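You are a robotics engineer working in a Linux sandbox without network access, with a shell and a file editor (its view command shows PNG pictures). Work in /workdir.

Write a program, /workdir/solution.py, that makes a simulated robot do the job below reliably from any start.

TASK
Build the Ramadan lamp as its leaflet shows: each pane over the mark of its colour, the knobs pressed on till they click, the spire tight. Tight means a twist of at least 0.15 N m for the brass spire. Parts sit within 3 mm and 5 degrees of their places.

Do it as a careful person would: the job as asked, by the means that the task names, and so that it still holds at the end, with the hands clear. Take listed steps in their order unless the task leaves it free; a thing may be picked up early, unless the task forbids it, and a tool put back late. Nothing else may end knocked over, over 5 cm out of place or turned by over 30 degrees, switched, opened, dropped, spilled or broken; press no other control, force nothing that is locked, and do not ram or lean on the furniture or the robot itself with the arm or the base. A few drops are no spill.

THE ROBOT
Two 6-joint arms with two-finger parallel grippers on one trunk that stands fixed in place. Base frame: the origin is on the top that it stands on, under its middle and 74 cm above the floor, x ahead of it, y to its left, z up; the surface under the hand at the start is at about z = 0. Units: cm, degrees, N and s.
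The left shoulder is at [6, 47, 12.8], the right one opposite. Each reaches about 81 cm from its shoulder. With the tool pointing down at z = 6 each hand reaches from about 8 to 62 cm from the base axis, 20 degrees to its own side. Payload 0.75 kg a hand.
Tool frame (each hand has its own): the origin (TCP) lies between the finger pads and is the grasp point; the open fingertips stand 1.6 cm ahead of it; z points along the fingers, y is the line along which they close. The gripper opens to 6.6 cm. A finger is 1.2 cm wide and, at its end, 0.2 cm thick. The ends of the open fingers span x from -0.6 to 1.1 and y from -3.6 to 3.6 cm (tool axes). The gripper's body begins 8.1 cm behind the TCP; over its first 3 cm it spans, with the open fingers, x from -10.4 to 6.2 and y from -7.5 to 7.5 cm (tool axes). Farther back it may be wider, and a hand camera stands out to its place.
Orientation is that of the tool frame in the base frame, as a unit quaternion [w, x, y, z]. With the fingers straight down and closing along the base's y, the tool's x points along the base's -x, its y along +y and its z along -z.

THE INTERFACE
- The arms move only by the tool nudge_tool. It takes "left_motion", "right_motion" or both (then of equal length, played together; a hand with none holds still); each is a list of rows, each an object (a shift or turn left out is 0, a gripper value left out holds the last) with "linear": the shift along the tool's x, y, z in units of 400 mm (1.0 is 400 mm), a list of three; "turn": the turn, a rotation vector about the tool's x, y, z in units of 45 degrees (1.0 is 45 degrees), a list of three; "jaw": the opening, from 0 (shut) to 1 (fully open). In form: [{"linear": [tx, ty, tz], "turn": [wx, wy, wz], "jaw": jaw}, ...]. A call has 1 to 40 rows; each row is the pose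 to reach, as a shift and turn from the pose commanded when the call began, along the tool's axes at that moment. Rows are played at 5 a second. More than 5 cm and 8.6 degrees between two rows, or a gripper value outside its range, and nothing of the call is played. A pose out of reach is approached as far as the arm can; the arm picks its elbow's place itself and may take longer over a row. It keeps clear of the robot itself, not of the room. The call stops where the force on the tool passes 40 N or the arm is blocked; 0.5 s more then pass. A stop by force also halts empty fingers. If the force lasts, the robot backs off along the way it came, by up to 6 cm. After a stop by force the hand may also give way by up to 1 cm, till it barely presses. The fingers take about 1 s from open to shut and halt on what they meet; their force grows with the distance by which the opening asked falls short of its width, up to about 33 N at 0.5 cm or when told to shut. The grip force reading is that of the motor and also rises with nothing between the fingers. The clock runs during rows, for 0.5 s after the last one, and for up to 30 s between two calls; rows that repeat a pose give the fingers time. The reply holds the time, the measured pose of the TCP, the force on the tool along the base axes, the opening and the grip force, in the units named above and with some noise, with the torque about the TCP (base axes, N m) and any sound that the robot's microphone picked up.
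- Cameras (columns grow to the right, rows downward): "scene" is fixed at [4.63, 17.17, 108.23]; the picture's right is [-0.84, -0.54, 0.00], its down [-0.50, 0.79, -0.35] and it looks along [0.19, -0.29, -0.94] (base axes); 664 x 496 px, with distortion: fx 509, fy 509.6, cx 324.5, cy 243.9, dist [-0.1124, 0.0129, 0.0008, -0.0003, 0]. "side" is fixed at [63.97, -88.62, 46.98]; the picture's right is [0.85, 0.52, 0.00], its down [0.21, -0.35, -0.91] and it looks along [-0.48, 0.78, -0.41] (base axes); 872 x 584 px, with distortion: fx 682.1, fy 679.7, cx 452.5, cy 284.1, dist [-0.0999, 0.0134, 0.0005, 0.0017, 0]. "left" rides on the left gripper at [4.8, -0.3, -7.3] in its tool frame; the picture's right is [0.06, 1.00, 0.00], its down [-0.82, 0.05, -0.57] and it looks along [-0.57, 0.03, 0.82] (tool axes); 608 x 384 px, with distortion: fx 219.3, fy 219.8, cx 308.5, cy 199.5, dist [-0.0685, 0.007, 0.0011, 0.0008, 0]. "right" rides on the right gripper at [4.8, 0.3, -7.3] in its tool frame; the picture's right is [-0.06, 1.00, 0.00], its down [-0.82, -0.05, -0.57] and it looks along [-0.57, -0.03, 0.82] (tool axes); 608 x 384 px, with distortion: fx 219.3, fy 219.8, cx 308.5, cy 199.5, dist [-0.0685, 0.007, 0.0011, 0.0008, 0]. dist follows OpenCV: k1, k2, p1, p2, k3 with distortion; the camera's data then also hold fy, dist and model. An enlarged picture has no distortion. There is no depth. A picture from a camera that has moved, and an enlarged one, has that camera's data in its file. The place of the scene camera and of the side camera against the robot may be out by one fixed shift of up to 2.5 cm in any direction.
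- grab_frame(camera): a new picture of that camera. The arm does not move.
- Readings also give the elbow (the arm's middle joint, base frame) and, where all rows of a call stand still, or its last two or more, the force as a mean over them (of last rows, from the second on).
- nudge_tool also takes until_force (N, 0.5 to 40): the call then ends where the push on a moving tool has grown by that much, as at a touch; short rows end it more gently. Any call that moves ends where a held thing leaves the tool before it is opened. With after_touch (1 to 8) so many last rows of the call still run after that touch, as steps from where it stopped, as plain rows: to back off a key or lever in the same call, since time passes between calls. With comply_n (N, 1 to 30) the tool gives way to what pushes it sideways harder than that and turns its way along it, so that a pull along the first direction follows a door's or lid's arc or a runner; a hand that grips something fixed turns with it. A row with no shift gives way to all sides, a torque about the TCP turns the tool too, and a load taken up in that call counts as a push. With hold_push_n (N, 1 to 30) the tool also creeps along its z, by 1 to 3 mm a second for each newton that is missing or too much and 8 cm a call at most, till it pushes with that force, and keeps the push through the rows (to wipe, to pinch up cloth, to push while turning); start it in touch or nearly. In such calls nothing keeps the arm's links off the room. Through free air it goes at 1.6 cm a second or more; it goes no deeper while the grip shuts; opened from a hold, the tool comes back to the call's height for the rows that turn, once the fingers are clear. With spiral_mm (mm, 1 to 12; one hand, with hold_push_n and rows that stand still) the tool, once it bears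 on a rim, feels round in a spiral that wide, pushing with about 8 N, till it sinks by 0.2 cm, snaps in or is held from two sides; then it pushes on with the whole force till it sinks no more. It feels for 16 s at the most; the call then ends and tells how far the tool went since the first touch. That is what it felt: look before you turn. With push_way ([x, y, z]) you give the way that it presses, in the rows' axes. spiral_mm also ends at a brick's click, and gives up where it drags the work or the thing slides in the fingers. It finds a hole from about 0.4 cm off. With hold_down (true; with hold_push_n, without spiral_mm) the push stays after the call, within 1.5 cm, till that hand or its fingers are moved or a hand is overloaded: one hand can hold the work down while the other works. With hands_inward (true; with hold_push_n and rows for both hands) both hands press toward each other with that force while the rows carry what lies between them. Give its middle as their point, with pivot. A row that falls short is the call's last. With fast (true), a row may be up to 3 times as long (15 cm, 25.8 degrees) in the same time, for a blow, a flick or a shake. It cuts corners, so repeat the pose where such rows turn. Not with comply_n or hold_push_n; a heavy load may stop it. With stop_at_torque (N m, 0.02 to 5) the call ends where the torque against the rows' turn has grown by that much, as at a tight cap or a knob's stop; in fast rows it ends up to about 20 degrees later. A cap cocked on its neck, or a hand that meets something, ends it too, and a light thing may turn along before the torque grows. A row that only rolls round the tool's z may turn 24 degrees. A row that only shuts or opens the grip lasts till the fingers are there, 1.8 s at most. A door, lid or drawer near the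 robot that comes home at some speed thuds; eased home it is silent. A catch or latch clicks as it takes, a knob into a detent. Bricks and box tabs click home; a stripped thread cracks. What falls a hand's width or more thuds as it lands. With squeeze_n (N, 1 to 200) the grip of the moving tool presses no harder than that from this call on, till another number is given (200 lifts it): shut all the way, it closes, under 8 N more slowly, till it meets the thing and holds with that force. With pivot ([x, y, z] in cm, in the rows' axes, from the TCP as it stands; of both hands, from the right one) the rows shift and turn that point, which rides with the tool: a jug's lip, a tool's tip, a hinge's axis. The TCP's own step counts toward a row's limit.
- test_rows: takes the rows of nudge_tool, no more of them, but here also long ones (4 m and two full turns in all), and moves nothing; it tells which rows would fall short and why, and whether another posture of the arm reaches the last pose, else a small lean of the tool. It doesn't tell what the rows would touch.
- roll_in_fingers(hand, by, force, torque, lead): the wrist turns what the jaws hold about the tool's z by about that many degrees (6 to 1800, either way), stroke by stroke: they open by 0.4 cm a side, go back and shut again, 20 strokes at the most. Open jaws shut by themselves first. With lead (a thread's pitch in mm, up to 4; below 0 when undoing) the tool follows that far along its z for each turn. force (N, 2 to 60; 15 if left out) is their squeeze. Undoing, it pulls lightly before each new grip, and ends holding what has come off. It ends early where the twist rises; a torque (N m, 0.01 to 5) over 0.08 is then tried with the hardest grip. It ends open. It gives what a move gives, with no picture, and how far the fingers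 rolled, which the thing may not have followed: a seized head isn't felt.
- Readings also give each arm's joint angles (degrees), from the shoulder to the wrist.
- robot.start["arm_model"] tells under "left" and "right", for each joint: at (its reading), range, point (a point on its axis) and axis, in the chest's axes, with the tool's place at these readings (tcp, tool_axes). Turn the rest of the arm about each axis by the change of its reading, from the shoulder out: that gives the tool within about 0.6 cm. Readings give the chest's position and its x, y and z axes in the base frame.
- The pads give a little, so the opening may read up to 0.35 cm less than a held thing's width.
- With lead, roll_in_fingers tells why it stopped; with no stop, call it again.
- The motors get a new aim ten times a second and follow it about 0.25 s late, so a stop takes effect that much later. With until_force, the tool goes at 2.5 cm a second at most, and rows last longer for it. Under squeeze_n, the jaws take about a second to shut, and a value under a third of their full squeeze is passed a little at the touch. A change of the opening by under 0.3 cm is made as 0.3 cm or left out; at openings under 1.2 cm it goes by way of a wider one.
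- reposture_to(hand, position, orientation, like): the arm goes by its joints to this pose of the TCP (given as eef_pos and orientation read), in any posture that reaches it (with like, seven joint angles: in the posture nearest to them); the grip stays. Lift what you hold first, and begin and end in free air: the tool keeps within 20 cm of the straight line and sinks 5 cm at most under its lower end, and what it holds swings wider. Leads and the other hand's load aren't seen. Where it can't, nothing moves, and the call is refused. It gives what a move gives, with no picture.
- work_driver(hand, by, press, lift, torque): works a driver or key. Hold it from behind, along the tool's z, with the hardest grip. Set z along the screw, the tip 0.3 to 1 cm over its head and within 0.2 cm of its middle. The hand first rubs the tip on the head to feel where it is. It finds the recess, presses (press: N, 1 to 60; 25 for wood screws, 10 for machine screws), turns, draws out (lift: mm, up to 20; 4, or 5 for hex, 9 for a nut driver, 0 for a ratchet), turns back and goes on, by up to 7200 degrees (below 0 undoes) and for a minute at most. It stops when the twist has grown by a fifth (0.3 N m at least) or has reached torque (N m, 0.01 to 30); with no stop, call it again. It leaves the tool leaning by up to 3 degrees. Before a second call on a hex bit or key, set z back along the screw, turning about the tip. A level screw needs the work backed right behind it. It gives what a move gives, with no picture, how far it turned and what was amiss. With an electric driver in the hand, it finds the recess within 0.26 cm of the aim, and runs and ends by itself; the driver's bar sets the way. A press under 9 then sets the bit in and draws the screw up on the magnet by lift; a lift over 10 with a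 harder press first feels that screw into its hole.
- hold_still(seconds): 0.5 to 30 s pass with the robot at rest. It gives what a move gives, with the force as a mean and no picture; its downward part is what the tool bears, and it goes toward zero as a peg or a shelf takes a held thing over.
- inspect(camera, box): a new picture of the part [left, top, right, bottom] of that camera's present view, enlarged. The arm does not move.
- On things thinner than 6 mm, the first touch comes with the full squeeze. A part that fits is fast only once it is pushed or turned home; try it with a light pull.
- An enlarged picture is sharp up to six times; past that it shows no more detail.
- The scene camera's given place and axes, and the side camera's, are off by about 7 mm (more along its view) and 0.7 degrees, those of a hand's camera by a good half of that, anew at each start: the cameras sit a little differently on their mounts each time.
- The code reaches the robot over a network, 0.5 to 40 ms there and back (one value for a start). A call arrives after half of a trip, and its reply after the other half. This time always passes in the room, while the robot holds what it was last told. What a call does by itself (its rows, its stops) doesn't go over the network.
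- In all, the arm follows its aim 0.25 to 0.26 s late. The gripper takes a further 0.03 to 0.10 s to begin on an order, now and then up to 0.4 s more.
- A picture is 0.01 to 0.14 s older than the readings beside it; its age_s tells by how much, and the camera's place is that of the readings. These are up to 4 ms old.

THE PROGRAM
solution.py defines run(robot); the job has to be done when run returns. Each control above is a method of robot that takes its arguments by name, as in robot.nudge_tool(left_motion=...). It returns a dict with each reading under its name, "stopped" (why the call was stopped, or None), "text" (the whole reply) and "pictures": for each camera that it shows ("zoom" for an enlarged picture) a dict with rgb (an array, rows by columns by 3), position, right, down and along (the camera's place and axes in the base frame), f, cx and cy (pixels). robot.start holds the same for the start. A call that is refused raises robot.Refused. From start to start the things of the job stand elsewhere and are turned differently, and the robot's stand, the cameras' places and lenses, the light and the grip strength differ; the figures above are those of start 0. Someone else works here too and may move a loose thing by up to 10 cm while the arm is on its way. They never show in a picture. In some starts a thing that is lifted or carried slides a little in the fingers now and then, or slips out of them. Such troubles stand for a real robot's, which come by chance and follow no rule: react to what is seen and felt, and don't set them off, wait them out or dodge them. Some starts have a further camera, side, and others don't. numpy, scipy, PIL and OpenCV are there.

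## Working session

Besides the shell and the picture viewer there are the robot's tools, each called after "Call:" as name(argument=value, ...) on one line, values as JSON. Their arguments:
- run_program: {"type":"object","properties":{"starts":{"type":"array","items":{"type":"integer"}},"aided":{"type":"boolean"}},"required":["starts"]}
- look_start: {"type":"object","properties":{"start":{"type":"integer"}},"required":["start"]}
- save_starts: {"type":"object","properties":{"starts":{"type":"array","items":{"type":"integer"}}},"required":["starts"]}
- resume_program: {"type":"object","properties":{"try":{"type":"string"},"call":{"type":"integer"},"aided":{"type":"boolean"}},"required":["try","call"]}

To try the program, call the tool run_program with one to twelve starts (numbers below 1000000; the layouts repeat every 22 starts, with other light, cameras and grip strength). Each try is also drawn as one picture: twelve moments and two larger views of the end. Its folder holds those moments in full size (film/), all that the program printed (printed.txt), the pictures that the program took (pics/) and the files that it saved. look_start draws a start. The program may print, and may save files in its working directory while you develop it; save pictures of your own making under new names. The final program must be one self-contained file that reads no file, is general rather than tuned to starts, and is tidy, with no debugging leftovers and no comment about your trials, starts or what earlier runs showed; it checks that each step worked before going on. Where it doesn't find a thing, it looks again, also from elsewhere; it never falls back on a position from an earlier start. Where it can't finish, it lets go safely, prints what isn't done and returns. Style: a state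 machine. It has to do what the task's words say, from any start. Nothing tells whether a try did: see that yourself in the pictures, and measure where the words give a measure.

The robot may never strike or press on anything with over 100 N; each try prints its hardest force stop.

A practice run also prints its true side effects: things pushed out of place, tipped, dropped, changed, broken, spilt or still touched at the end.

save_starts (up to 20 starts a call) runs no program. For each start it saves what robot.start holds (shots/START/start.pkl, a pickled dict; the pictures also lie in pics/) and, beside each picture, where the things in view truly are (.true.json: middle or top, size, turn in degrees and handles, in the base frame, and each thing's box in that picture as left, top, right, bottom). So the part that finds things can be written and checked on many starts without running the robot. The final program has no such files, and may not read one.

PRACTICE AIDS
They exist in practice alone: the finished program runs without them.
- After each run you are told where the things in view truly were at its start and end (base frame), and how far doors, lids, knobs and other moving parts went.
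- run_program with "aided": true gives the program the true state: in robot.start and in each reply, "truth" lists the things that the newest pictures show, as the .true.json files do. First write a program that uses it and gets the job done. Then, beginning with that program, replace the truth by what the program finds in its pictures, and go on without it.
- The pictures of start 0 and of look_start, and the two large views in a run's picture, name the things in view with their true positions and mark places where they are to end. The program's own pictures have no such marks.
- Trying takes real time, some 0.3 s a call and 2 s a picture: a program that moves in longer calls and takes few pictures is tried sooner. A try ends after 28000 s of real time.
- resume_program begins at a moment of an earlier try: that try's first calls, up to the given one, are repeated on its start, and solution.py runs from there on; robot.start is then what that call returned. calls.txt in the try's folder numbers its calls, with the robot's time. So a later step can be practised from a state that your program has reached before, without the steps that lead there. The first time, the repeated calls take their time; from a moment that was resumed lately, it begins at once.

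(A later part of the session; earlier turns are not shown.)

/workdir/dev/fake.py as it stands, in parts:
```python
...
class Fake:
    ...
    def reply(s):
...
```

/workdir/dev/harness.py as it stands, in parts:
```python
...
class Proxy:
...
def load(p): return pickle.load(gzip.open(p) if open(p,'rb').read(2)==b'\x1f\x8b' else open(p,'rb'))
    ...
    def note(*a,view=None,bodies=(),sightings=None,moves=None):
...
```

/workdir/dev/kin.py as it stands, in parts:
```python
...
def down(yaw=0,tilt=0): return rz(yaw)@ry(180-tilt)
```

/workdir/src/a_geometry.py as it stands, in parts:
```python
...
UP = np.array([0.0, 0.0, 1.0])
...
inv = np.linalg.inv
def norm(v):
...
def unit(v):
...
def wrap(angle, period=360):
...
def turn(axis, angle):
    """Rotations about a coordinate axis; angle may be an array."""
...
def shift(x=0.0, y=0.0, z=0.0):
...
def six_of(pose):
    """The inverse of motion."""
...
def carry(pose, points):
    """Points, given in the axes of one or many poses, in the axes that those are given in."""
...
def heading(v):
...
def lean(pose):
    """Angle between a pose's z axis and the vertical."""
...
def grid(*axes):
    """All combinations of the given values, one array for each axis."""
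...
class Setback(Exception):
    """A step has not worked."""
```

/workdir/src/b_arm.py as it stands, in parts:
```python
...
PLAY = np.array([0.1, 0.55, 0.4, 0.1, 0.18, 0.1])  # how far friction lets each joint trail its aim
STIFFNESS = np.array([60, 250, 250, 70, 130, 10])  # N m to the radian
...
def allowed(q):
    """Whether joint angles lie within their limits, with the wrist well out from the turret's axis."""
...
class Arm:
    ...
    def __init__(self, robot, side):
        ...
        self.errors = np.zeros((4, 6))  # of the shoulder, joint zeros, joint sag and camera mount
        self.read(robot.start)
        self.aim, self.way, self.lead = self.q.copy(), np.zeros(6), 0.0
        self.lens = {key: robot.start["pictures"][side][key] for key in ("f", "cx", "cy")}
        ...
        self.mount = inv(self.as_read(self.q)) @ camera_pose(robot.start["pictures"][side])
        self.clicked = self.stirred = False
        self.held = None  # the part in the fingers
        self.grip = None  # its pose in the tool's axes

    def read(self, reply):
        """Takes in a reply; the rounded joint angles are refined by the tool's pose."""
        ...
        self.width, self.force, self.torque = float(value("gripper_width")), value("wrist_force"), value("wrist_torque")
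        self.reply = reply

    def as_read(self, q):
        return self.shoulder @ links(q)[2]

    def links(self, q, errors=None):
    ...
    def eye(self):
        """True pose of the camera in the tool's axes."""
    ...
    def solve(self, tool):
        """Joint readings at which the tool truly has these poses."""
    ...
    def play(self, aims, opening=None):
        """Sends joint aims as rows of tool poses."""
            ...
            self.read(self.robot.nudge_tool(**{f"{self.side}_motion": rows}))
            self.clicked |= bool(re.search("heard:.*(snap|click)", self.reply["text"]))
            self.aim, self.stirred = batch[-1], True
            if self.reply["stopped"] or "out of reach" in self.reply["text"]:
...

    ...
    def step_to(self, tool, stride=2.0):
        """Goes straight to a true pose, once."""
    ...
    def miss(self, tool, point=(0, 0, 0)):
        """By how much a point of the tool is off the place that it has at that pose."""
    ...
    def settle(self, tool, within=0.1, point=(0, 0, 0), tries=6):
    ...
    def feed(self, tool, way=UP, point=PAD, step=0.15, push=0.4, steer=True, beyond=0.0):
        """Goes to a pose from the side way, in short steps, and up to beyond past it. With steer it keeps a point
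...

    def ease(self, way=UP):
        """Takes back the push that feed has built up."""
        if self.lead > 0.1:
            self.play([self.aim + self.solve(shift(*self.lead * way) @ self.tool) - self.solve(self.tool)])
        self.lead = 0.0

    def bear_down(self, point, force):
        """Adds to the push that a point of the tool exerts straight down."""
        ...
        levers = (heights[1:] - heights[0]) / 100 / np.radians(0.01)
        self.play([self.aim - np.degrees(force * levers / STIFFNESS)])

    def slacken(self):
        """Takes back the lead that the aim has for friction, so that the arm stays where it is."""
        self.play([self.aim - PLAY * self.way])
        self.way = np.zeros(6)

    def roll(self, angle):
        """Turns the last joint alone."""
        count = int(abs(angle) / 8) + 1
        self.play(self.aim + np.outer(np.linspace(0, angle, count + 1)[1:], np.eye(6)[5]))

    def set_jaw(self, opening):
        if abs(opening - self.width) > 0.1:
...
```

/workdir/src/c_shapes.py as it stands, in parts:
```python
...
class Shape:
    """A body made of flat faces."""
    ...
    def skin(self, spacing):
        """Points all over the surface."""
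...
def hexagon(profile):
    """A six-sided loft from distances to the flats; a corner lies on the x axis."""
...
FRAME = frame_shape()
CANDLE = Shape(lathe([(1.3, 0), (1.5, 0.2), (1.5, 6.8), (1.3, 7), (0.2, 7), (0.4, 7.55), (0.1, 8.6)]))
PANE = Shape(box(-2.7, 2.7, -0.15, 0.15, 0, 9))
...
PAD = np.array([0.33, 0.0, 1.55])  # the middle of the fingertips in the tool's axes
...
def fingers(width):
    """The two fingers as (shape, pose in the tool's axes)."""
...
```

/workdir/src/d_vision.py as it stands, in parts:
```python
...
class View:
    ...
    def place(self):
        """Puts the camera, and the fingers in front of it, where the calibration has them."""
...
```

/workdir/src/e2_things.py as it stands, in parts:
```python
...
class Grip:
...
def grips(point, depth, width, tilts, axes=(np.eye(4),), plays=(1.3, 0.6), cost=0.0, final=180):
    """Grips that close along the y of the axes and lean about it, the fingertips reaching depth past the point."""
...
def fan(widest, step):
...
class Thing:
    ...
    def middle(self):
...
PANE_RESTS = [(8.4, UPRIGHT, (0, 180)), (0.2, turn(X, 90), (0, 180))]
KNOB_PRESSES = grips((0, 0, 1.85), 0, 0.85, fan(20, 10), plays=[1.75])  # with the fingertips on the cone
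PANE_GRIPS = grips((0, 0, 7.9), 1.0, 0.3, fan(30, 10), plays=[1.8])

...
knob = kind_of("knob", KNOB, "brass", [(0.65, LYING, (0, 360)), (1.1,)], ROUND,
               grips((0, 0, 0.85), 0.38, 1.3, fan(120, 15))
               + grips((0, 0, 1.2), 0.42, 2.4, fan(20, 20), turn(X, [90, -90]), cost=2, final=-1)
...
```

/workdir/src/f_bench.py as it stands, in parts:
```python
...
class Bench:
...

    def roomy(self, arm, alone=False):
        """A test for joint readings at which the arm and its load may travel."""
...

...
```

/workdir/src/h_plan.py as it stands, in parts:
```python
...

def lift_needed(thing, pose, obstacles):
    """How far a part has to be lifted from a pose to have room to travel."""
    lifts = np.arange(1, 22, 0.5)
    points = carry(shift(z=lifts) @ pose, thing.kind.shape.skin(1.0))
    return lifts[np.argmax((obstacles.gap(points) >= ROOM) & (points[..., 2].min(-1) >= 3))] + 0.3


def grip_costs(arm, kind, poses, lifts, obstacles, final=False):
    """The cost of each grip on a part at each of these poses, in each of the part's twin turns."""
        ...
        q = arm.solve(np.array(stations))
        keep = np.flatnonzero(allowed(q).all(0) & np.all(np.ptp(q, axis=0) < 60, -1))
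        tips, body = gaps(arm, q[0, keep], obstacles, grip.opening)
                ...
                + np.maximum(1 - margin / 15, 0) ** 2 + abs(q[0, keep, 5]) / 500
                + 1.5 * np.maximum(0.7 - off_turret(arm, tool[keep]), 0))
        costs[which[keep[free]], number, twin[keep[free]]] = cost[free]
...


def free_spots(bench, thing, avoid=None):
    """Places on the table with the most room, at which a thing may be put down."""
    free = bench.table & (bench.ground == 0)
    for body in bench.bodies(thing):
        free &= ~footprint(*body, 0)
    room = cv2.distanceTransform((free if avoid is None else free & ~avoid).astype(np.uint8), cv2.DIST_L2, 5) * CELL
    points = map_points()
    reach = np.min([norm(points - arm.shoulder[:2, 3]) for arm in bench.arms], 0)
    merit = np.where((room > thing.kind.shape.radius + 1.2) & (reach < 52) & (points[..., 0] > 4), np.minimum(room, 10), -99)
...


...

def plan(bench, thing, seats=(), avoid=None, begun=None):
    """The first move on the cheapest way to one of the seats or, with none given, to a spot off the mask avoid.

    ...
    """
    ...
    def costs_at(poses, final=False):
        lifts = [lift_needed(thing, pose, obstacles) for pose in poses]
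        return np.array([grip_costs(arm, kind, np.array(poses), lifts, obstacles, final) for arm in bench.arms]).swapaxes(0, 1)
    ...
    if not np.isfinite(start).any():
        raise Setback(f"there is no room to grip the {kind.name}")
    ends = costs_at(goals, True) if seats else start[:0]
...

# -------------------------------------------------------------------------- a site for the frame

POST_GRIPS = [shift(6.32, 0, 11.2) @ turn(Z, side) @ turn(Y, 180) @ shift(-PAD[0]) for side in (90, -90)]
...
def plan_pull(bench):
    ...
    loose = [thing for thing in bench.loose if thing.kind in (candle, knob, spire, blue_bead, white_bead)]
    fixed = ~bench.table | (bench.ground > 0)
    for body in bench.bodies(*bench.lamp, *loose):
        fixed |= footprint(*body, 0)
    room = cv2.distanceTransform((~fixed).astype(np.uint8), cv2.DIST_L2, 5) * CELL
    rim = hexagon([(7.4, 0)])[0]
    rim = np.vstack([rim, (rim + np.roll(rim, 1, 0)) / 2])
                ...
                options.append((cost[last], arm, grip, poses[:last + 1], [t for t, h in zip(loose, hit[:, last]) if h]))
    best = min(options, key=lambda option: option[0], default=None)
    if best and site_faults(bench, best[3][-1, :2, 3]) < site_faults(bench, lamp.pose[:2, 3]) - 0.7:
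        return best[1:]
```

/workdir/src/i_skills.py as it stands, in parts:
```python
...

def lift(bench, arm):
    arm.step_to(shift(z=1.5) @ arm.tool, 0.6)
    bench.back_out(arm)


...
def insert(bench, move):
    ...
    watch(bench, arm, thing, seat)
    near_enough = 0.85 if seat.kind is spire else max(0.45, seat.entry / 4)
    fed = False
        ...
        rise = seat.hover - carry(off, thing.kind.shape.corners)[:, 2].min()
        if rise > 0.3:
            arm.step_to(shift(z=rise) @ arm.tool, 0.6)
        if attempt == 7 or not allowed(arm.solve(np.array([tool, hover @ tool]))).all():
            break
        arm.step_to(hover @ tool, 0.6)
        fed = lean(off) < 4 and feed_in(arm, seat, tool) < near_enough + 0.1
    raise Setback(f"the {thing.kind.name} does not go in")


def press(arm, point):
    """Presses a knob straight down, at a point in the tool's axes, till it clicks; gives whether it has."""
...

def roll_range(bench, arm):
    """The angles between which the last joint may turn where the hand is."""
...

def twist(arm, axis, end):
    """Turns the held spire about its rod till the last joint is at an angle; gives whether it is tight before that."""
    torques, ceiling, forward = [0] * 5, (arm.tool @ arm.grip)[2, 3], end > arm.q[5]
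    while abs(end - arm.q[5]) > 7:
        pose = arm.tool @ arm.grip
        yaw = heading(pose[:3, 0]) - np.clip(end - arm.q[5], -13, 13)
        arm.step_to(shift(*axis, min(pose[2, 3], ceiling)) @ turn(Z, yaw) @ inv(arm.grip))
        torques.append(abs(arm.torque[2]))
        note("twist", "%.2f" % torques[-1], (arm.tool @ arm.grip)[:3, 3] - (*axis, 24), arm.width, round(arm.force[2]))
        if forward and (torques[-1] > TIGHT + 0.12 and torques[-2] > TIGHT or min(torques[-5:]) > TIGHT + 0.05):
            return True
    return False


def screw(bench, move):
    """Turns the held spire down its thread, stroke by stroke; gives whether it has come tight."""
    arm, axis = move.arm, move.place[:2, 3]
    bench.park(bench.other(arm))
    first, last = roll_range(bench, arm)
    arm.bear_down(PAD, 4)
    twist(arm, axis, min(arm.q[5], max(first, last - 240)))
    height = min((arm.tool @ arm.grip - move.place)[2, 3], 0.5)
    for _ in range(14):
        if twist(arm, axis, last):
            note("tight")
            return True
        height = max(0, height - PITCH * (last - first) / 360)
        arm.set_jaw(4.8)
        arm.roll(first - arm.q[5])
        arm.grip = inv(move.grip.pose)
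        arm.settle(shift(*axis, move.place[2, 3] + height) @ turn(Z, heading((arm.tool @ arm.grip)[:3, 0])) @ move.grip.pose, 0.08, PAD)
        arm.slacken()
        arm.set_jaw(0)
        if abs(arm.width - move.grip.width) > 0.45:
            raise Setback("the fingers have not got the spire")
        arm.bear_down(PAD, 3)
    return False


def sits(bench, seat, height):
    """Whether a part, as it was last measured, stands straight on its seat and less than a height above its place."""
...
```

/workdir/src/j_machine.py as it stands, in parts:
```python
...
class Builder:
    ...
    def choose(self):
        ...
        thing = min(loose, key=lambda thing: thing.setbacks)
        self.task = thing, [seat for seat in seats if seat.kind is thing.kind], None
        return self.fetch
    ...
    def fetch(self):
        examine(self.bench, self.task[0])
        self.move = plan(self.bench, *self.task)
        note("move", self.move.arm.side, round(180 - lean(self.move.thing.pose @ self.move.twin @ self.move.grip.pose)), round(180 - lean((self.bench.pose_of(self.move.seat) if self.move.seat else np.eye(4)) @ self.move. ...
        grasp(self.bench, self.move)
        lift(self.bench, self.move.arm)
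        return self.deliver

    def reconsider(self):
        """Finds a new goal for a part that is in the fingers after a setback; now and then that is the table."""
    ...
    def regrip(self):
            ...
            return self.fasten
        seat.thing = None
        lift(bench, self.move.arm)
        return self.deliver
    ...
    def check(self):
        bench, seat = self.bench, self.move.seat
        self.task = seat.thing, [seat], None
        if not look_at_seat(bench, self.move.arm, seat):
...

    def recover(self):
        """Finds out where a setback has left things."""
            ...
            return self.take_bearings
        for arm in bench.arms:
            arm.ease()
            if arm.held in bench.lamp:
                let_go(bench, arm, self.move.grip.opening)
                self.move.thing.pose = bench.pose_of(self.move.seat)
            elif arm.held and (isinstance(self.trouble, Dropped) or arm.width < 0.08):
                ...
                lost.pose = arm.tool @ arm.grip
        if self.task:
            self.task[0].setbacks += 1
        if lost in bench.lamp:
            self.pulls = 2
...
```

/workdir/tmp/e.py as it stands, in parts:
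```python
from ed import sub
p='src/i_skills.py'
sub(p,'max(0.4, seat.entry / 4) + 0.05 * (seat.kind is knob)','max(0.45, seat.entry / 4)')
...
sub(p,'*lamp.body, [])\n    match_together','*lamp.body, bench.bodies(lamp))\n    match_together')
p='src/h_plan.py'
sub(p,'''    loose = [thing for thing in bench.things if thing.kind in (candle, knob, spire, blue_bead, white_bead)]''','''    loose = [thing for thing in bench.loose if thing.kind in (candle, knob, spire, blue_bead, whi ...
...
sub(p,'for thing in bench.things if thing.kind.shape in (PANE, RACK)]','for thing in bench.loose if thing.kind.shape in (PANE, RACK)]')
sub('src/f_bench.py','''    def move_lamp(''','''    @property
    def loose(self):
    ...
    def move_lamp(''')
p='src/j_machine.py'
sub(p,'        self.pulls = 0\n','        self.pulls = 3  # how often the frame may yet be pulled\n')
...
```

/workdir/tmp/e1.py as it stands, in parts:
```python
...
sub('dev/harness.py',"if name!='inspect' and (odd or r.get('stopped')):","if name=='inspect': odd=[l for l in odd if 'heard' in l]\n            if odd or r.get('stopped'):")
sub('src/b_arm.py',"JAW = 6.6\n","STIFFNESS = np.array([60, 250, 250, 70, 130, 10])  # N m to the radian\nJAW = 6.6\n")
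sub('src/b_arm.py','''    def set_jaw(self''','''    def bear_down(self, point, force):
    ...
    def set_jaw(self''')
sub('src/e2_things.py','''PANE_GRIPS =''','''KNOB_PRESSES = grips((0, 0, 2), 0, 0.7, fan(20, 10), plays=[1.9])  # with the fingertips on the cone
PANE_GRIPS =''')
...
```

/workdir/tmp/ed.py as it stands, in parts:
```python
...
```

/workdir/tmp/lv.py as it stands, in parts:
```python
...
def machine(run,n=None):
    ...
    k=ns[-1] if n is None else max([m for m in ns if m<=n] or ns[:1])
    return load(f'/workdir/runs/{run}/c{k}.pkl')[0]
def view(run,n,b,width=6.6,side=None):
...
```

View /workdir/tmp/m.png

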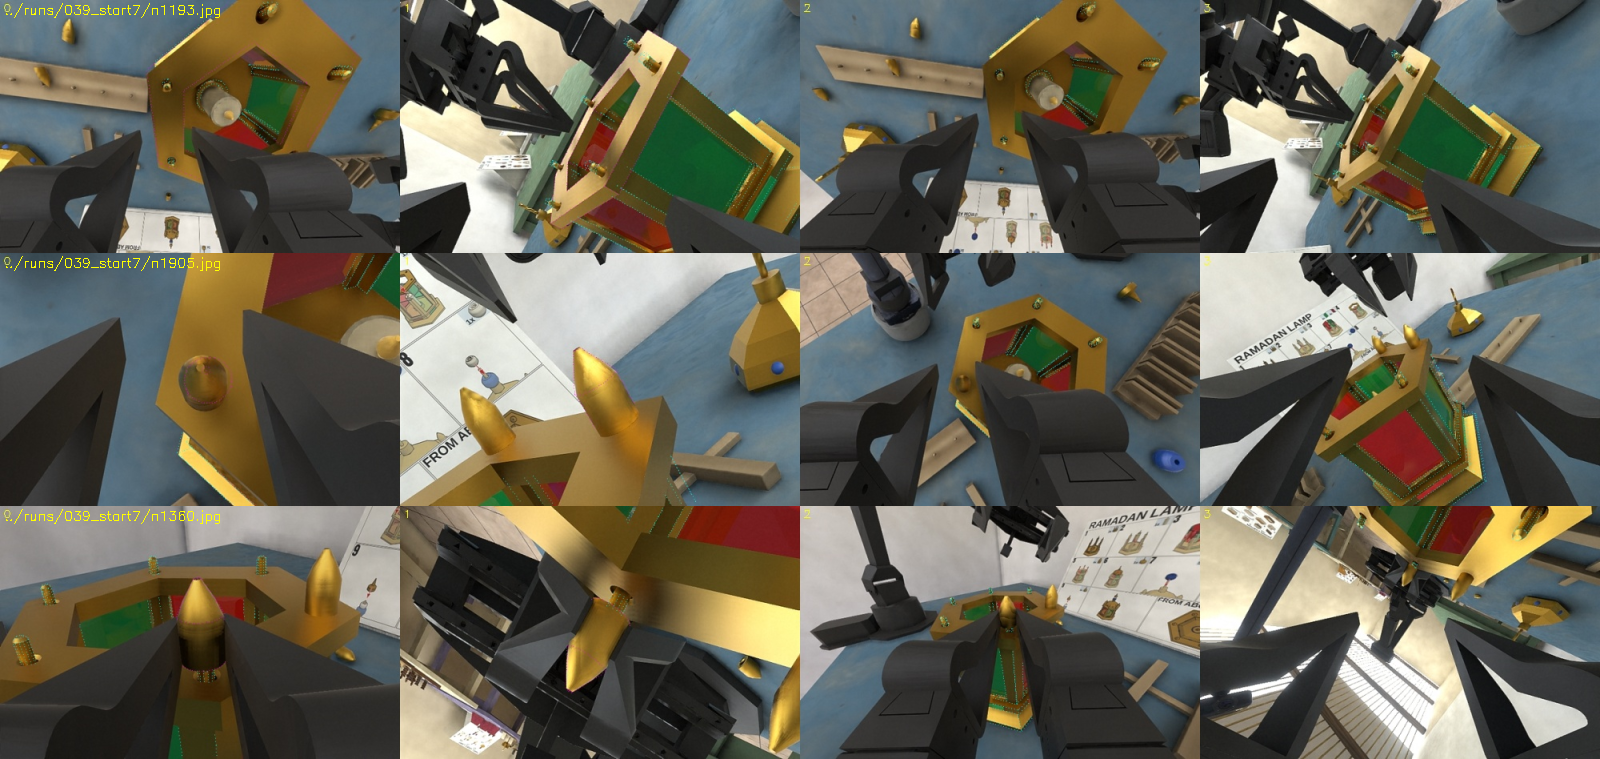

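```bash
cd /workdir/tmp
cat > ed1.py <<'E'
from ed import sub
A='src/b_arm.py'
sub(A,'''        self.read(robot.start)
        self.aim,''','''        self.clicked = self.stirred = False
        self.read(robot.start)
        self.aim,''')
sub(A,'''        self.clicked = self.stirred = False
        self.held = None''','''        self.sore = []  # postures in which steps have failed lately
        self.held = None''')
sub(A,'''        self.reply = reply

''','''        self.reply = reply
        for sound in re.findall("snap|click|pop", "".join(re.findall("heard:.*", reply.get("text", "")))):
            self.clicked = sound != "pop"

''')
sub(A,'''            self.clicked |= bool(re.search("heard:.*(snap|click)", self.reply["text"]))
''','')
sub(A,'''    def ease(self, way=UP):
        """Takes back the push that feed has built up."""
        if self.lead > 0.1:
            self.play([self.aim + self.solve(shift(*self.lead * way) @ self.tool) - self.solve(self.tool)])
''','''    def adjust(self, change):
        """Changes the joints' aims as such, wherever the joints are."""
        count = int(abs(change) @ (1, 1, 1, 0.6, 0.6, 0.5) / 4) + 1
        self.play(self.aim + np.outer(np.linspace(0, 1, count + 1)[1:], change))

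    def ease(self, way=UP):
        """Takes back the push that feed has built up."""
        if self.lead > 0.1:
            self.adjust(np.nan_to_num(self.solve(shift(*self.lead * way) @ self.tool) - self.solve(self.tool)))
''')
sub(A,'''        self.play([self.aim - np.degrees(force * levers / STIFFNESS)])''','''        self.adjust(-np.degrees(force * levers / STIFFNESS))''')
sub(A,'''        self.play([self.aim - PLAY * self.way])''','''        self.adjust(-PLAY * self.way)''')
sub(A,'''    def roll(self, angle):
        """Turns the last joint alone."""
        count = int(abs(angle) / 8) + 1
        self.play(self.aim + np.outer(np.linspace(0, angle, count + 1)[1:], np.eye(6)[5]))

''','')
T='src/e2_things.py'
sub(T,'''KNOB_PRESSES = grips((0, 0, 1.85), 0, 0.85, fan(20, 10), plays=[1.75])  # with the fingertips on the cone
''','''KNOB_TIP = (0, 0, 2.4)
KNOB_PRESSES = [Grip(shift(*KNOB_TIP) @ turn(Y, 180 + tilt) @ shift(-flank), 0, 0, 0, True)  # with a flank of the shut fingers
                for tilt, flank in ((63, -0.79), (-69, 1.27))]
''')
sub(T,'''grips((0, 0, 0.85), 0.38, 1.3, fan(120, 15))''','''grips((0, 0, 1.0), 0.38, 1.3, fan(120, 15), final=75)''')
P='src/h_plan.py'
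sub(P,'''        keep = np.flatnonzero(allowed(q).all(0) & np.all(np.ptp(q, axis=0) < 60, -1))''',
'''        keep = np.flatnonzero(allowed(q).all(0) & np.all(np.ptp(q, axis=0) < 60, -1) & (off_turret(arm, tool) > -0.5))''')
sub(P,'''off_turret(arm, tool[keep]), 0))''','''off_turret(arm, tool[keep]), 0) + soreness(arm, q[0, keep]))''')
sub(P,'''def grip_costs(''','''def soreness(arm, q):
    """A cost for postures that are like those in which steps have failed."""
    return 3 * np.sum(abs(q[:, None] - np.reshape(arm.sore, (-1, 6))).max(-1) < 20, 1)


def grip_costs(''')
sub(P,'''def free_spots(bench, thing, avoid=None):
    """Places on the table with the most room, at which a thing may be put down."""
    free = bench.table & (bench.ground == 0)
    for body in bench.bodies(thing):
        free &= ~footprint(*body, 0)
    room = cv2.distanceTransform((free if avoid is None else free & ~avoid).astype(np.uint8), cv2.DIST_L2, 5) * CELL
    points = map_points()
''','''def can_grip(bench, kind, pose, obstacles):
    """Whether either hand has a fair grip on a part at a pose."""
    lifts = [lift_needed(kind, pose, obstacles)]
    return any(grip_costs(arm, kind, pose[None], lifts, obstacles).min() < 4.5 for arm in bench.arms)


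def free_spots(bench, thing, avoid):
    """Places on the table with the most room, at which a thing may be put down."""
    room, points = bench.room(thing, avoid=avoid), map_points()
''')
sub(P,'''def lift_needed(thing, pose, obstacles):''','''def lift_needed(kind, pose, obstacles):''')
sub(P,'''pose, thing.kind.shape.skin(1.0))
    return lifts''','''pose, kind.shape.skin(1.0))
    return lifts''')
sub(P,'''lift_needed(thing, pose, obstacles) for pose in poses]''','''lift_needed(kind, pose, obstacles) for pose in poses]''')
sub(P,'''def plan(bench, thing, seats=(), avoid=None, begun=None):''','''class HemmedIn(Setback):
    """There is no room for the fingers round a part."""


def plan(bench, thing, seats=(), avoid=False, begun=None):''')
sub(P,'''raise Setback(f"there is no room to grip''','''raise HemmedIn(f"there is no room to grip''')
sub(P,'''    fixed = ~bench.table | (bench.ground > 0)
    for body in bench.bodies(*bench.lamp, *loose):
        fixed |= footprint(*body, 0)
    room = cv2.distanceTransform((~fixed).astype(np.uint8), cv2.DIST_L2, 5) * CELL
    rim =''','''    room = bench.room(*bench.lamp, *loose)
    rim =''')
sub(P,'''    best = min(options, key=lambda option: option[0], default=None)
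    if best and site_faults(bench, best[3][-1, :2, 3]) < site_faults(bench, lamp.pose[:2, 3]) - 0.7:
        return best[1:]
''','''    if not options:
        return None
    _, arm, grip, poses, in_the_way = min(options, key=lambda option: option[0])
    if site_faults(bench, poses[-1, :2, 3]) > site_faults(bench, lamp.pose[:2, 3]) - 0.7:
        return None
    for thing in loose:
        if thing not in in_the_way and norm((thing.middle - poses[-1, :3, 3])[:2]) < 18:
            afterward = Obstacles(bench.ground, bench.bodies(*bench.lamp, thing) + [(LAMP_BODY, poses[-1])])
            if not can_grip(bench, thing.kind, thing.pose, afterward):
                in_the_way.append(thing)
    return arm, grip, poses, in_the_way
''')
sub(P,'''# -------------------------------------------------------------------------- a site for the frame
''','''def plan_push(bench, thing):
    """How to push a part that is hemmed in to where it can be gripped: (arm, the tool's first pose, the shift)."""
    kind, room, lengths = thing.kind, bench.room(thing), np.arange(17)
    with_it, without_it = bench.obstacles(), bench.obstacles(thing)
    yaw, slant, roll = grid(np.arange(0, 360, 30), [0, 15, 30, 45], np.arange(0, 360, 30))
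    postures = (turn(Z, yaw) @ turn(Y, 180 - slant) @ turn(Z, roll))[(slant > 0) | (yaw == 0)] @ shift(*-PAD)
    options = []
    for bearing in np.arange(0, 360, 15):
        way, aside = turn(Z, heading(thing.pose[:3, 2]) + bearing)[:3, :2].T
        spare = room[cells(thing.middle + np.outer(lengths, way))]
        passable = lengths[np.logical_and.accumulate(spare > min(spare[0], kind.shape.radius) - 0.3)]
        length = next((n + 2 for n in passable[2:-2:3] if can_grip(bench, kind, shift(*n * way) @ thing.pose, without_it)), 0)
        if not length:
            continue
        behind = ((carry(thing.pose, kind.shape.corners) - thing.middle) @ way).min() - 1.1
        for arm, offset in itertools.product(bench.arms, (-0.4, 0, 0.4)):
            start = thing.middle + behind * way + offset * aside
            tools = shift(*start[:2], thing.support + 0.6) @ postures[postures[:, :3, 2] @ way > -0.2]
            costs = ((180 - lean(tools)) / 50) ** 2 + length / 10 + abs(offset) + 2 * abs(np.sin(np.radians(bearing)))
            for step, obstacles in [(0 * UP, with_it), (3 * UP, with_it)] + [(n * way, without_it) for n in np.linspace(1, length + 1, 4)]:
                q = arm.solve(shift(*step) @ tools)
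                good = allowed(q) & (off_turret(arm, shift(*step) @ tools) > -0.5)
                tips, body = gaps(arm, q[good], obstacles, 0)
                costs = costs[good] + np.maximum(0.4 - tips, 0) + 0.15 * (MARGINS[-1] - body) + soreness(arm, q[good]) / 3
                tools, costs = (values[(tips >= 0.05) & (body >= 0.8)] for values in (tools[good], costs))
            options += [(cost, arm, tool, (length + 0.7) * way) for cost, tool in zip(costs, tools)]
    if not options:
        raise Setback(f"there is no way to get at the {kind.name}")
    return min(options, key=lambda option: option[0])[1:]


# -------------------------------------------------------------------------- a site for the frame
''')
sub('src/c_shapes.py','''CANDLE =''','''LAMP_BODY = Shape(hexagon([(7.4, 0), (7.4, 16.5)]))
CANDLE =''')
sub('src/f_bench.py','''    def roomy(self''','''    def room(self, *without, avoid=False):
        """For each cell of the map, how far the bare table reaches round it."""
        taken = np.any([footprint(*body, 0) for body in self.bodies(*without)], 0) | avoid
        return cv2.distanceTransform((self.table & (self.ground == 0) & ~taken).astype(np.uint8), cv2.DIST_L2, 5) * CELL

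    def roomy(self''')
S='src/i_skills.py'
sub(S,'''def lift(bench, arm):
    arm.step_to(shift(z=1.5) @ arm.tool, 0.6)
    bench.back_out(arm)
''','''def push_out(bench, thing):
    """Pushes a part that is hemmed in along the table with the shut fingers."""
    arm, tool, stroke = plan_push(bench, thing)
    note("push", arm.side, round(180 - lean(tool)), stroke)
    bench.take_over(arm, 0)
    bench.come_to(arm, tool, UP, 2.5)
    if arm.feed(tool, step=0.3, push=0.5) > 0.3:
        raise Setback(f"the fingers do not get down behind the {thing.kind.name}")
    left = arm.feed(shift(*stroke) @ tool, -unit(stroke), step=0.5, push=0.8)
    note("pushed", round(left, 2), arm.force)
    arm.ease(-unit(stroke))
    thing.pose = shift(*unit(stroke) * max(norm(stroke) - left - 0.7, 0)) @ thing.pose
    arm.step_to(shift(*UP - 0.7 * unit(stroke)) @ arm.tool, 0.6)
    bench.back_out(arm)


def lift(bench, arm):
    arm.step_to(shift(z=1.5) @ arm.tool, 0.6)
    bench.back_out(arm)


def draw_off(arm, height):
    """Raises the held part out of its guide, unless it sticks there; gives whether it has come."""
    left = arm.feed(shift(z=height) @ arm.tool, -UP, step=0.4, push=0.8, steer=False)
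    note("drawn", round(left, 2), arm.force)
    arm.ease(-UP)
    return left < 0.3
''')
sub(S,'''        if rise > 0.3:
            arm.step_to(shift(z=rise) @ arm.tool, 0.6)
''','''        if rise > 0.3 and not draw_off(arm, rise) and fed:
            return
''')
sub(S,'''near_enough + 0.1
''','''near_enough + 0.1
        if arm.clicked:
            return
''')
sub(S,'''0.85 if seat.kind is spire''','''0.6 if seat.kind is spire''')
import re
s=open('/workdir/'+S).read()
i,j=s.index('def press(arm, point):'),s.index('def roll_range(')
s=s[:i]+'''def press(arm, point, most):
    """Presses a knob straight down, at a point in the tool's axes, till it clicks.
    A light push is left on it, for the least pull takes it off again."""
    floor, added = arm.miss(np.eye(4), point)[2] - 0.5, 0
    while not arm.clicked and arm.force[2] < most and arm.miss(np.eye(4), point)[2] > floor and added < 1.6 * most:
        arm.bear_down(point, 3.5)
        added += 3.5
        note("press", round(arm.miss(np.eye(4), point)[2] - floor + 0.3, 2), arm.force, arm.width)
    if added > 9:
        arm.bear_down(point, 9 - added)


def press_on_tip(bench, move):
    """Presses a knob that is on its pin with a flank of the shut fingers, which cannot slip there."""
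    arm, tip = move.arm, carry(inv(move.grip.pose), KNOB_TIP)
    tool = bench.pose_of(move.seat) @ move.twin @ move.grip.pose
    bench.take_over(arm, 0)
    bench.come_to(arm, tool, UP, 1.6)
    arm.clicked = False
    left = arm.feed(tool, point=tip, step=0.2, push=0.5, beyond=1.0)
    note("on tip", round(left, 2), arm.miss(tool, tip), arm.force)
    if abs(left) < 0.8:
        press(arm, tip, 33)
    arm.ease()
    arm.step_to(shift(z=2) @ arm.tool, 0.6)
    bench.back_out(arm)


'''+s[j:]
s=s.replace('arm.miss(np.eye(4), point)[2]','carry(arm.tool, point)[2]')
i,j=s.index('def twist(arm'),s.index('def sits(')
s=s[:i]+'''def twist(arm, axis, end):
    """Turns the held spire about its rod till the last joint is at an angle; gives whether it is tight before that."""
    torques, ceiling = [0] * 5, (arm.tool @ arm.grip)[2, 3]
    while end - arm.q[5] > 7 and len(torques) < 45:
        pose = arm.tool @ arm.grip
        arm.step_to(shift(*axis, min(pose[2, 3], ceiling)) @ turn(Z, heading(pose[:3, 0]) - min(end - arm.q[5], 13)) @ inv(arm.grip))
        torques.append(abs(arm.torque[2]))
        note("twist", "%.2f" % torques[-1], (arm.tool @ arm.grip)[:3, 3] - (*axis, 24), arm.width, round(arm.force[2]))
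        if torques[-1] > TIGHT + 0.12 and torques[-2] > TIGHT or min(torques[-5:]) > TIGHT + 0.05:
            return True
    return False


def screw(bench, move):
    """Turns the held spire down its thread, stroke by stroke; gives whether it has been tight in two grips running."""
    arm, axis, tight = move.arm, move.place[:2, 3], False
    bench.park(bench.other(arm))
    first, last = roll_range(bench, arm)
    height = min((arm.tool @ arm.grip - move.place)[2, 3], 0.5)
    for _ in range(16):
        arm.set_jaw(4.8)
        arm.adjust(np.eye(6)[5] * ((max(first, min(arm.q[5], last - 90)) if tight else first) - arm.q[5]))
        arm.grip = inv(move.grip.pose)
        arm.settle(shift(*axis, move.place[2, 3] + height) @ turn(Z, heading((arm.tool @ arm.grip)[:3, 0])) @ move.grip.pose, 0.08, PAD)
        arm.slacken()
        arm.set_jaw(0)
        if abs(arm.width - move.grip.width) > 0.45:
            raise Setback("the fingers have not got the spire")
        arm.bear_down(PAD, 3)
        begin, was_tight = arm.q[5], tight
        tight = twist(arm, axis, last)
        note("stroke", tight, round(arm.q[5] - begin))
        if tight and was_tight and arm.q[5] - begin < 80:
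            return True
        height = max(0, height - PITCH * (arm.q[5] - begin) / 360)
    return False


'''+s[j:]
open('/workdir/'+S,'w').write(s)
M='src/j_machine.py'
sub(M,'''seat.kind is thing.kind], None''','''seat.kind is thing.kind], False''')
sub(M,'''[seat], None''','''[seat], False''')
sub(M,'''        self.move = plan(self.bench, *self.task)
''','''        try:
            self.move = plan(self.bench, *self.task)
        except HemmedIn:
            return self.make_room
''')
sub(M,'''    def reconsider(self):''','''    def make_room(self):
        self.bench.setbacks += 1
        self.task[0].setbacks += 1
        push_out(self.bench, self.task[0])
        return self.choose

    def reconsider(self):''')
s=open('/workdir/'+M).read()
i,j=s.index('        seat.thing = None\n        lift('),s.index('    def recover(')
s=s[:i]+'''        if not draw_off(self.move.arm, seat.entry):
            raise Setback(f"the {seat.kind.name} sticks")
        seat.thing = None
        lift(bench, self.move.arm)
        return self.deliver

    def fasten(self):
        """Presses a knob home or screws the spire tight, and lets the part go."""
        bench, move = self.bench, self.move
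        arm, seat = move.arm, move.seat
        seat.thing = move.thing
        if seat.kind is knob:
            press(arm, arm.grip[:3, 3], 27)
        seat.fast = seat.kind is not spire or screw(bench, move)
        let_go(bench, arm, move.grip.opening)
        seat.thing.pose = bench.pose_of(seat)
        bench.back_out(arm)
        return self.check

    def press_home(self):
        """Presses a knob again that is on its pin but has not clicked."""
        self.move = plan_on_seat(self.bench, self.move.seat, KNOB_PRESSES)
        press_on_tip(self.bench, self.move)
        return self.check

    def check(self):
        """A knob is home when it has clicked; the other parts are measured on their seats."""
        bench, arm, seat = self.bench, self.move.arm, self.move.seat
        self.task = seat.thing, [seat], False
        if seat.kind is knob and arm.clicked:
            return self.tick_off
        if not look_at_seat(bench, arm, seat):
            thing, seat.thing = seat.thing, None
            raise Lost(thing)
        if seat.kind is not knob and seat.fast and sits(bench, seat, 0.12 if seat.kind is spire else 0.25):
            return self.tick_off
        self.trouble = f"the {seat.kind.name} is not home"
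        note("SETBACK", self.trouble)
        bench.setbacks += 1
        return self.press_home if seat.kind is knob and sits(bench, seat, 0.6) else self.regrip

    def tick_off(self):
        bench, seat = self.bench, self.move.seat
        seat.thing.pose, seat.done, bench.setbacks = bench.pose_of(seat), True, 0
        bench.left.sore, bench.right.sore = [], []
        return self.choose

'''+s[j:]
s=s.replace('''        if self.task:
            self.task[0].setbacks += 1
''','''        for arm in bench.arms:
            arm.sore.append(arm.q)
        if self.task:
            self.task[0].setbacks += 1
''')
s=s.replace('''        for arm in bench.arms:
            arm.ease()
''','''        for arm in bench.arms:
            arm.sore.append(arm.q)
            arm.ease()
''').replace('''        for arm in bench.arms:
            arm.sore.append(arm.q)
        if self.task:''','''        if self.task:''')
open('/workdir/'+M,'w').write(s)
E
python3 ed1.py; cat ../dev/fake.py | head -80; ls
```

```text
from harness import *
from b_arm import *
class Fake:
    """kinematic stand-in for planning tests"""
    Refused=RuntimeError
    def __init__(s,n):
        s.start=load(f'/workdir/shots/{n}/start.pkl'); s.A={h:Arm(s,h) for h in('left','right')}
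        s.T={h:a.as_read(a.q) for h,a in s.A.items()}; s.w={h:6.6 for h in s.A}; s.t=0; s.n=0
    def __reduce__(s): return (type(None),())
    def reply(s):
        r=dict(stopped=None,text='',time_s=s.t)
        for h,a in s.A.items():
            q=joints_for(inv(a.shoulder)@s.T[h])
            r.update({h+'_eef_pos':s.T[h][:3,3],h+'_orientation':np.roll(Rotation.from_matrix(s.T[h][:3,:3]).as_quat(),1),h+'_joint angles':np.insert(q*a.signs,2,0),h+'_gripper_width':s.w[h],h+'_wrist_force':np.zeros(3)})
        return r
    def nudge_tool(s,**k):
        s.n+=1
        for h in s.A:
            rows=k.get(h+'_motion')
            if rows:
                P=[s.T[h]]+[s.T[h]@motion(np.r_[np.multiply(r['linear'],40),np.multiply(r['turn'],45)]) for r in rows]
                d=six_of(inv(np.array(P[:-1]))@np.array(P[1:])); assert len(rows)<=40 and norm(d[:,:3]).max()<5 and norm(d[:,3:]).max()<8.6,d
                s.T[h]=P[-1]; s.t+=.5+.2*len(rows)
                if 'jaw' in rows[0]: s.w[h]=rows[0]['jaw']*6.6
        return s.reply()
    def inspect(s,camera,box):
        s.n+=1; a=s.A[camera]; C=s.T[camera]@a.mount; z=608/(box[2]-box[0])
        return dict(pictures=dict(zoom=dict(rgb=np.zeros((384,608,3),np.uint8),f=219.3*z,cx=(308.5-box[0])*z,cy=(199.5-box[1])*z,position=C[:3,3],right=C[:3,0],down=C[:3,1],along=C[:3,2])))
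__pycache__
a.png
b.png
ba.py
bench0.pkl
bench1.pkl
bench10.pkl
bench11.pkl
bench2.pkl
bench3.pkl
bench4.pkl
bench5.pkl
bench6.pkl
bench7.pkl
bench8.pkl
bench9.pkl
c1.py
c2.py
cal.pkl
cal.py
cal2.py
d1.py
e.py
e1.py
ed.py
ed1.py
f1.py
f2.py
f3.py
fr.pkl
fr2.pkl
g1.py
g2.py
g3.py
g4.py
k1.py
k2.py
k3.py
l1.py
lg.py
log.txt
ls.py
lv.py
m.png
m1.py
mem.py
mont.py
o1.py
o1.txt
o2.py
o2.txt
o3.py
o4.py
p1.py
p2.py
q1.py
s1.py
s2.py
s3.py
s4.py
t1.py
top.txt
```

```bash
cd /workdir/tmp; cat > ed1.py <<'E'
from ed import sub
M='src/j_machine.py'
sub(M,'''        bench.left.sore, bench.right.sore = [], []
''','''        for arm in bench.arms:
            arm.sore, arm.clicked = [], False
''')
sub(M,'''            arm.ease()
            if arm.held in bench.lamp:''','''            if arm.held and arm.clicked:
                self.move.seat.thing = arm.held
            arm.ease()
            if arm.held in bench.lamp:''')
sub('tmp/lv.py','''    return load(f'/workdir/runs/{run}/c{k}.pkl')[0]''','''    m=load(f'/workdir/runs/{run}/c{k}.pkl')[0]
    for a in m.bench.arms: a.__dict__.setdefault('sore',[])
    return m''')
E
python3 ed1.py; cat > k2.py <<'E'
from lv import *
for s in (1,2,6,8):
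    b=machine('039_start%d'%s,0).bench; t0=time.time(); p=plan_pull(b); print(s,p[2][-1,:2,3],[(t.kind.name,t.middle[:2]) for t in p[3]],round(time.time()-t0,1))
for s,xy in ((5,(8.7,1.5)),(1,(9.4,3.6))):
    b=machine('039_start%d'%s,1100).bench
    t=min(b.loose,key=lambda t:norm(t.middle[:2]-xy)); t0=time.time()
    try: a,tool,st=plan_push(b,t); print(a.side,tool,st,a.solve(tool))
    except Setback as e: print(e)
    print(time.time()-t0)
b=machine('039_start4',1690).bench; t=min(b.loose,key=lambda t:norm(t.middle[:2]-(12.5,-31.5)))
mv=plan(b,t,[s for s in b.steps[3] if not s.done]); print(mv.arm.side,180-lean(t.pose@mv.twin@mv.grip.pose),mv.seat is not None,plan.cost)
for s in (0,4,6):
  b=machine('039_start%d'%s,1600).bench
  for seat in b.steps[3]:
    if not seat.thing: seat.thing=Thing(knob,b.pose_of(seat)); b.things.append(seat.thing)
  out=[]
  for seat in b.steps[3]:
    try: mv=plan_on_seat(b,seat,KNOB_PRESSES); T=b.pose_of(seat)@mv.twin@mv.grip.pose; out.append((mv.arm.side,round(180-lean(T)),round(wrap(heading(-T[:3,2])-heading(b.pose_of(seat)[:3,0])))))
    except Setback as e: out.append(None)
  print(out)
E
python3 k2.py
```

```text
1 [19.29  4.07] [('spire', array([13.  ,  9.76])), ('white bead', array([22.  , 10.65])), ('knob', array([17.91, -3.85])), ('knob', array([8.87, 3.67]))] 1.2
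2 [19.88  2.69] [('knob', array([18.33, -5.71])), ('knob', array([22.91,  1.26]))] 0.9
6 [18.45  4.38] [('candle', array([13.24,  6.88])), ('blue bead', array([16.56, -1.61]))] 0.9
8 [21.27  5.42] [('spire', array([18.47, 11.61])), ('knob', array([16.91, -3.85]))] 0.6
there is no way to get at the knob
3.6537680625915527
there is no way to get at the knob
5.068296670913696
right 20.02261800705068 False 11.942010944858596
[('left', 63, 75), ('left', 63, 15), ('left', 63, -45), ('left', 63, 45), ('left', 63, -45), ('right', 63, -30)]
[('right', 63, -105), ('left', 63, 60), ('left', 63, -105), ('right', 63, 90), ('right', 63, 60), ('left', 63, 45)]
[('left', 63, 90), ('right', 63, -105), ('left', 63, 75), ('left', 63, -120), ('left', 63, -90), ('right', 63, 75)]
```

```bash
cd /workdir/tmp; cat > k3.py <<'E'
from lv import *
import json
b=machine('039_start5',1100).bench
thing=min(b.loose,key=lambda t:norm(t.middle[:2]-(8.7,1.5))); bench=b
kind, room, lengths = thing.kind, bench.room(thing), np.arange(17)
ob=b.obstacles(thing)
for bearing in (-30,-15,0,15,30,150,165,180,195):
    way=turn(Z, heading(thing.pose[:3, 2]) + bearing)[:3,0]
    spare = room[cells(thing.middle + np.outer(lengths, way))]
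    print(bearing,way,spare[::2],[can_grip(b,kind,shift(*n*way)@thing.pose,ob) for n in (2,5,8,11,14)])
print(six_of(b.the(board).pose))
for f in glob.glob('/workdir/shots/5/pics/*scene.true.json'):
    d=json.load(open(f)); d=d if isinstance(d,list) else d.get('things',d)
    print([(t['name'],t['centre'],t.get('size'),t.get('yaw')) for t in d if 'knob' in t['name'] or 'board' in t['name']])
E
python3 k3.py;  python3 lg.py 039_start5 990 1003 '' 150; python3 mont.py /workdir/tmp/m.png 2 600 $(ls ../runs/039_start5/n1000.jpg ../runs/039_start5/n1450.jpg)
```

```text
-30 [0.39 0.92 0.  ] [1.   0.4  0.   0.   0.   0.8  2.6  4.4  5.67] [False, False, False, False, True]
-15 [0.13 0.99 0.  ] [1.   1.   0.8  0.8  0.72 1.28 3.24 5.2  7.2 ] [False, False, False, True, True]
0 [-0.13  0.99  0.  ] [1.   1.4  2.   2.4  2.68 3.24 4.64 6.32 8.03] [False, True, True, True, True]
15 [-0.38  0.93  0.  ] [1.   2.   3.   3.72 4.6  5.72 6.87 8.39 9.96] [False, True, True, True, True]
30 [-0.61  0.8   0.  ] [1.   2.4  2.68 2.96 3.72 4.92 6.08 7.6  7.6 ] [False, True, True, True, True]
150 [-0.39 -0.92  0.  ] [1.   1.68 2.32 2.44 3.08 4.   4.68 5.4  6.  ] [False, True, True, True, True]
165 [-0.13 -0.99  0.  ] [1.   1.04 1.28 1.4  1.4  1.6  1.6  1.6  1.88] [False, False, True, True, True]
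180 [ 0.13 -0.99  0.  ] [1.   0.64 0.4  0.   0.   0.   0.   0.   0.  ] [False, False, False, False, False]
195 [ 0.38 -0.93  0.  ] [1.   0.2  0.   0.   0.   0.   0.   0.2  1.16] [False, False, False, False, False]
[11.58 -3.19  0.    0.    0.   85.  ]
[('corner knob', [8.7, 1.5, 0.6], [1.3, 1.3, 2.4], -173.0), ('corner knob', [40.4, 18.7, 0.6], [1.3, 1.3, 2.4], -136.0), ('corner knob', [28.1, -23.3, 0.6], [1.3, 1.3, 2.4], 49.0), ('corner knob', [11.4, -23.3, 0.6], [1.3, 1.3, 2.4], 121.0)]
== 039_start5
991 state check
[993] T six-sided collar [26.1 8.1 13.2] -108.0 0
996 sight collar [-0. -.03 -0. -.19 .1 -.2] base [.02 0. -0.] [.06 .01 .07] .97/259 .98/293 .83/337 .83/339 .85/607 .90/693
996 seated [-.02 -.02 0. -.02 -0. -0.] .97
996 state choose
996 state fetch
1000 locate knob .9 .8 [8.38 1.35 .64] 90
1000 SETBACK there is no room to grip the knob
1000 state recover
1000 state choose
1000 state fetch
```

View /workdir/tmp/m.png

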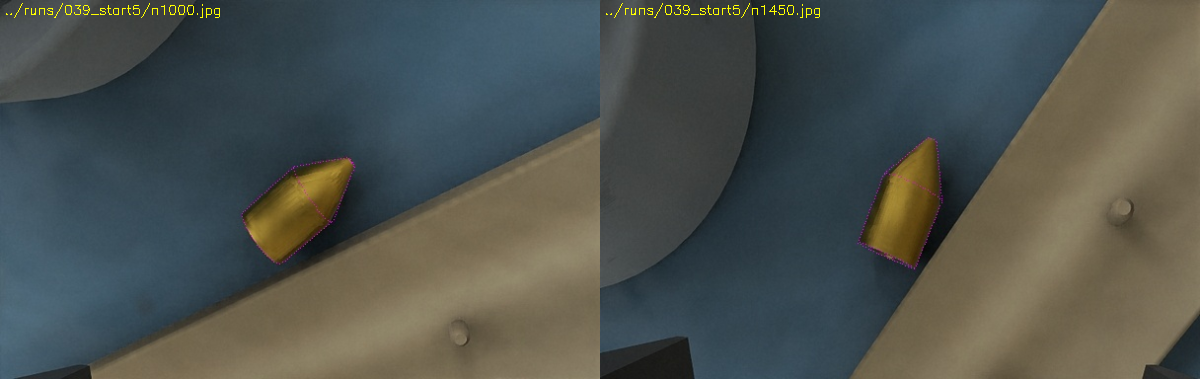

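```bash
cd /workdir/tmp; cat > k3.py <<'E'
from lv import *
b=bench=machine('039_start5',1100).bench
thing=min(b.loose,key=lambda t:norm(t.middle[:2]-(8.7,1.5)))
kind=thing.kind; with_it, without_it = bench.obstacles(), bench.obstacles(thing)
yaw, slant, roll = grid(np.arange(0, 360, 30), [0, 15, 30, 45], np.arange(0, 360, 30))
postures = (turn(Z, yaw) @ turn(Y, 180 - slant) @ turn(Z, roll))[(slant > 0) | (yaw == 0)] @ shift(*-PAD)
for bearing,length in ((0,7),(15,7),(-15,13),(165,10),(150,7)):
  way, aside = turn(Z, heading(thing.pose[:3, 2]) + bearing)[:3, :2].T
  behind = ((carry(thing.pose, kind.shape.corners) - thing.middle) @ way).min() - 1.1
  for z in (.6,.9):
   for arm, offset in itertools.product(bench.arms, (-0.5, 0.5)):
    start = thing.middle + behind * way + offset * aside
    tools = shift(*start[:2], thing.support + z) @ postures[postures[:, :3, 2] @ way > -0.2]; out=[]
    for step, obstacles in [(0 * UP, with_it), (3 * UP, with_it)] + [(n * way, without_it) for n in np.linspace(1, length + 1, 4)]:
        q = arm.solve(shift(*step) @ tools)
        good = allowed(q) & (off_turret(arm, shift(*step) @ tools) > -0.5)
        tips, body = gaps(arm, q[good], obstacles, 0)
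        tools=tools[good][(tips >= 0.05) & (body >= 0.8)]; out.append('%d/t%d/b%d/%d'%(good.sum(),(tips>=.05).sum(),(body>=.8).sum(),len(tools)))
        if not len(tools): break
    if len(out)>1 or '/t0' not in out[0]: print(bearing,z,arm.side,offset,*out)
E
python3 k3.py
```

```text
0 0.6 left 0.5 249/t21/b43/2 1/t1/b1/1 1/t1/b0/0
0 0.6 right 0.5 271/t23/b48/2 2/t2/b2/2 2/t1/b0/0
0 0.9 left 0.5 249/t50/b46/11 9/t9/b8/8 8/t8/b3/3 3/t3/b2/2 2/t2/b0/0
0 0.9 right 0.5 270/t51/b51/12 11/t11/b11/11 11/t10/b4/4 4/t3/b2/2 2/t2/b0/0
15 0.9 left 0.5 247/t4/b47/0
15 0.9 right 0.5 271/t2/b52/0
-15 0.6 left -0.5 249/t1/b45/0
-15 0.6 left 0.5 250/t72/b33/23 23/t23/b23/23 23/t19/b16/13 13/t9/b2/2 2/t0/b0/0
-15 0.6 right -0.5 271/t3/b50/0
-15 0.6 right 0.5 270/t72/b37/22 22/t22/b22/22 22/t18/b15/12 12/t8/b1/1 1/t0/b0/0
-15 0.9 left -0.5 248/t11/b46/0
-15 0.9 left 0.5 250/t93/b33/30 30/t30/b30/30 30/t29/b21/20 19/t18/b2/2 2/t1/b0/0
-15 0.9 right -0.5 271/t12/b51/0
-15 0.9 right 0.5 270/t100/b37/34 34/t34/b34/34 34/t32/b25/23 23/t22/b3/3 3/t1/b1/0
165 0.6 left -0.5 259/t127/b13/12 12/t12/b12/12 12/t11/b9/9 9/t8/b2/2 2/t2/b1/1 0/t0/b0/0
165 0.6 right -0.5 198/t90/b8/7 7/t7/b7/7 7/t6/b6/6 6/t5/b0/0
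165 0.9 left -0.5 264/t161/b15/15 15/t15/b15/15 15/t14/b11/11 11/t9/b3/3 3/t3/b2/2 0/t0/b0/0
165 0.9 left 0.5 266/t7/b14/0
165 0.9 right -0.5 198/t116/b9/9 9/t9/b9/9 9/t8/b7/7 7/t6/b1/1 1/t1/b1/1 1/t1/b1/1
165 0.9 right 0.5 201/t1/b7/0
150 0.6 left -0.5 260/t34/b17/2 2/t2/b2/2 2/t2/b1/1 1/t0/b0/0
150 0.6 right -0.5 202/t16/b12/0
150 0.9 left -0.5 266/t98/b19/10 10/t10/b10/10 10/t9/b7/6 6/t2/b0/0
150 0.9 right -0.5 202/t66/b12/7 7/t7/b7/7 7/t6/b5/4 4/t2/b0/0
```

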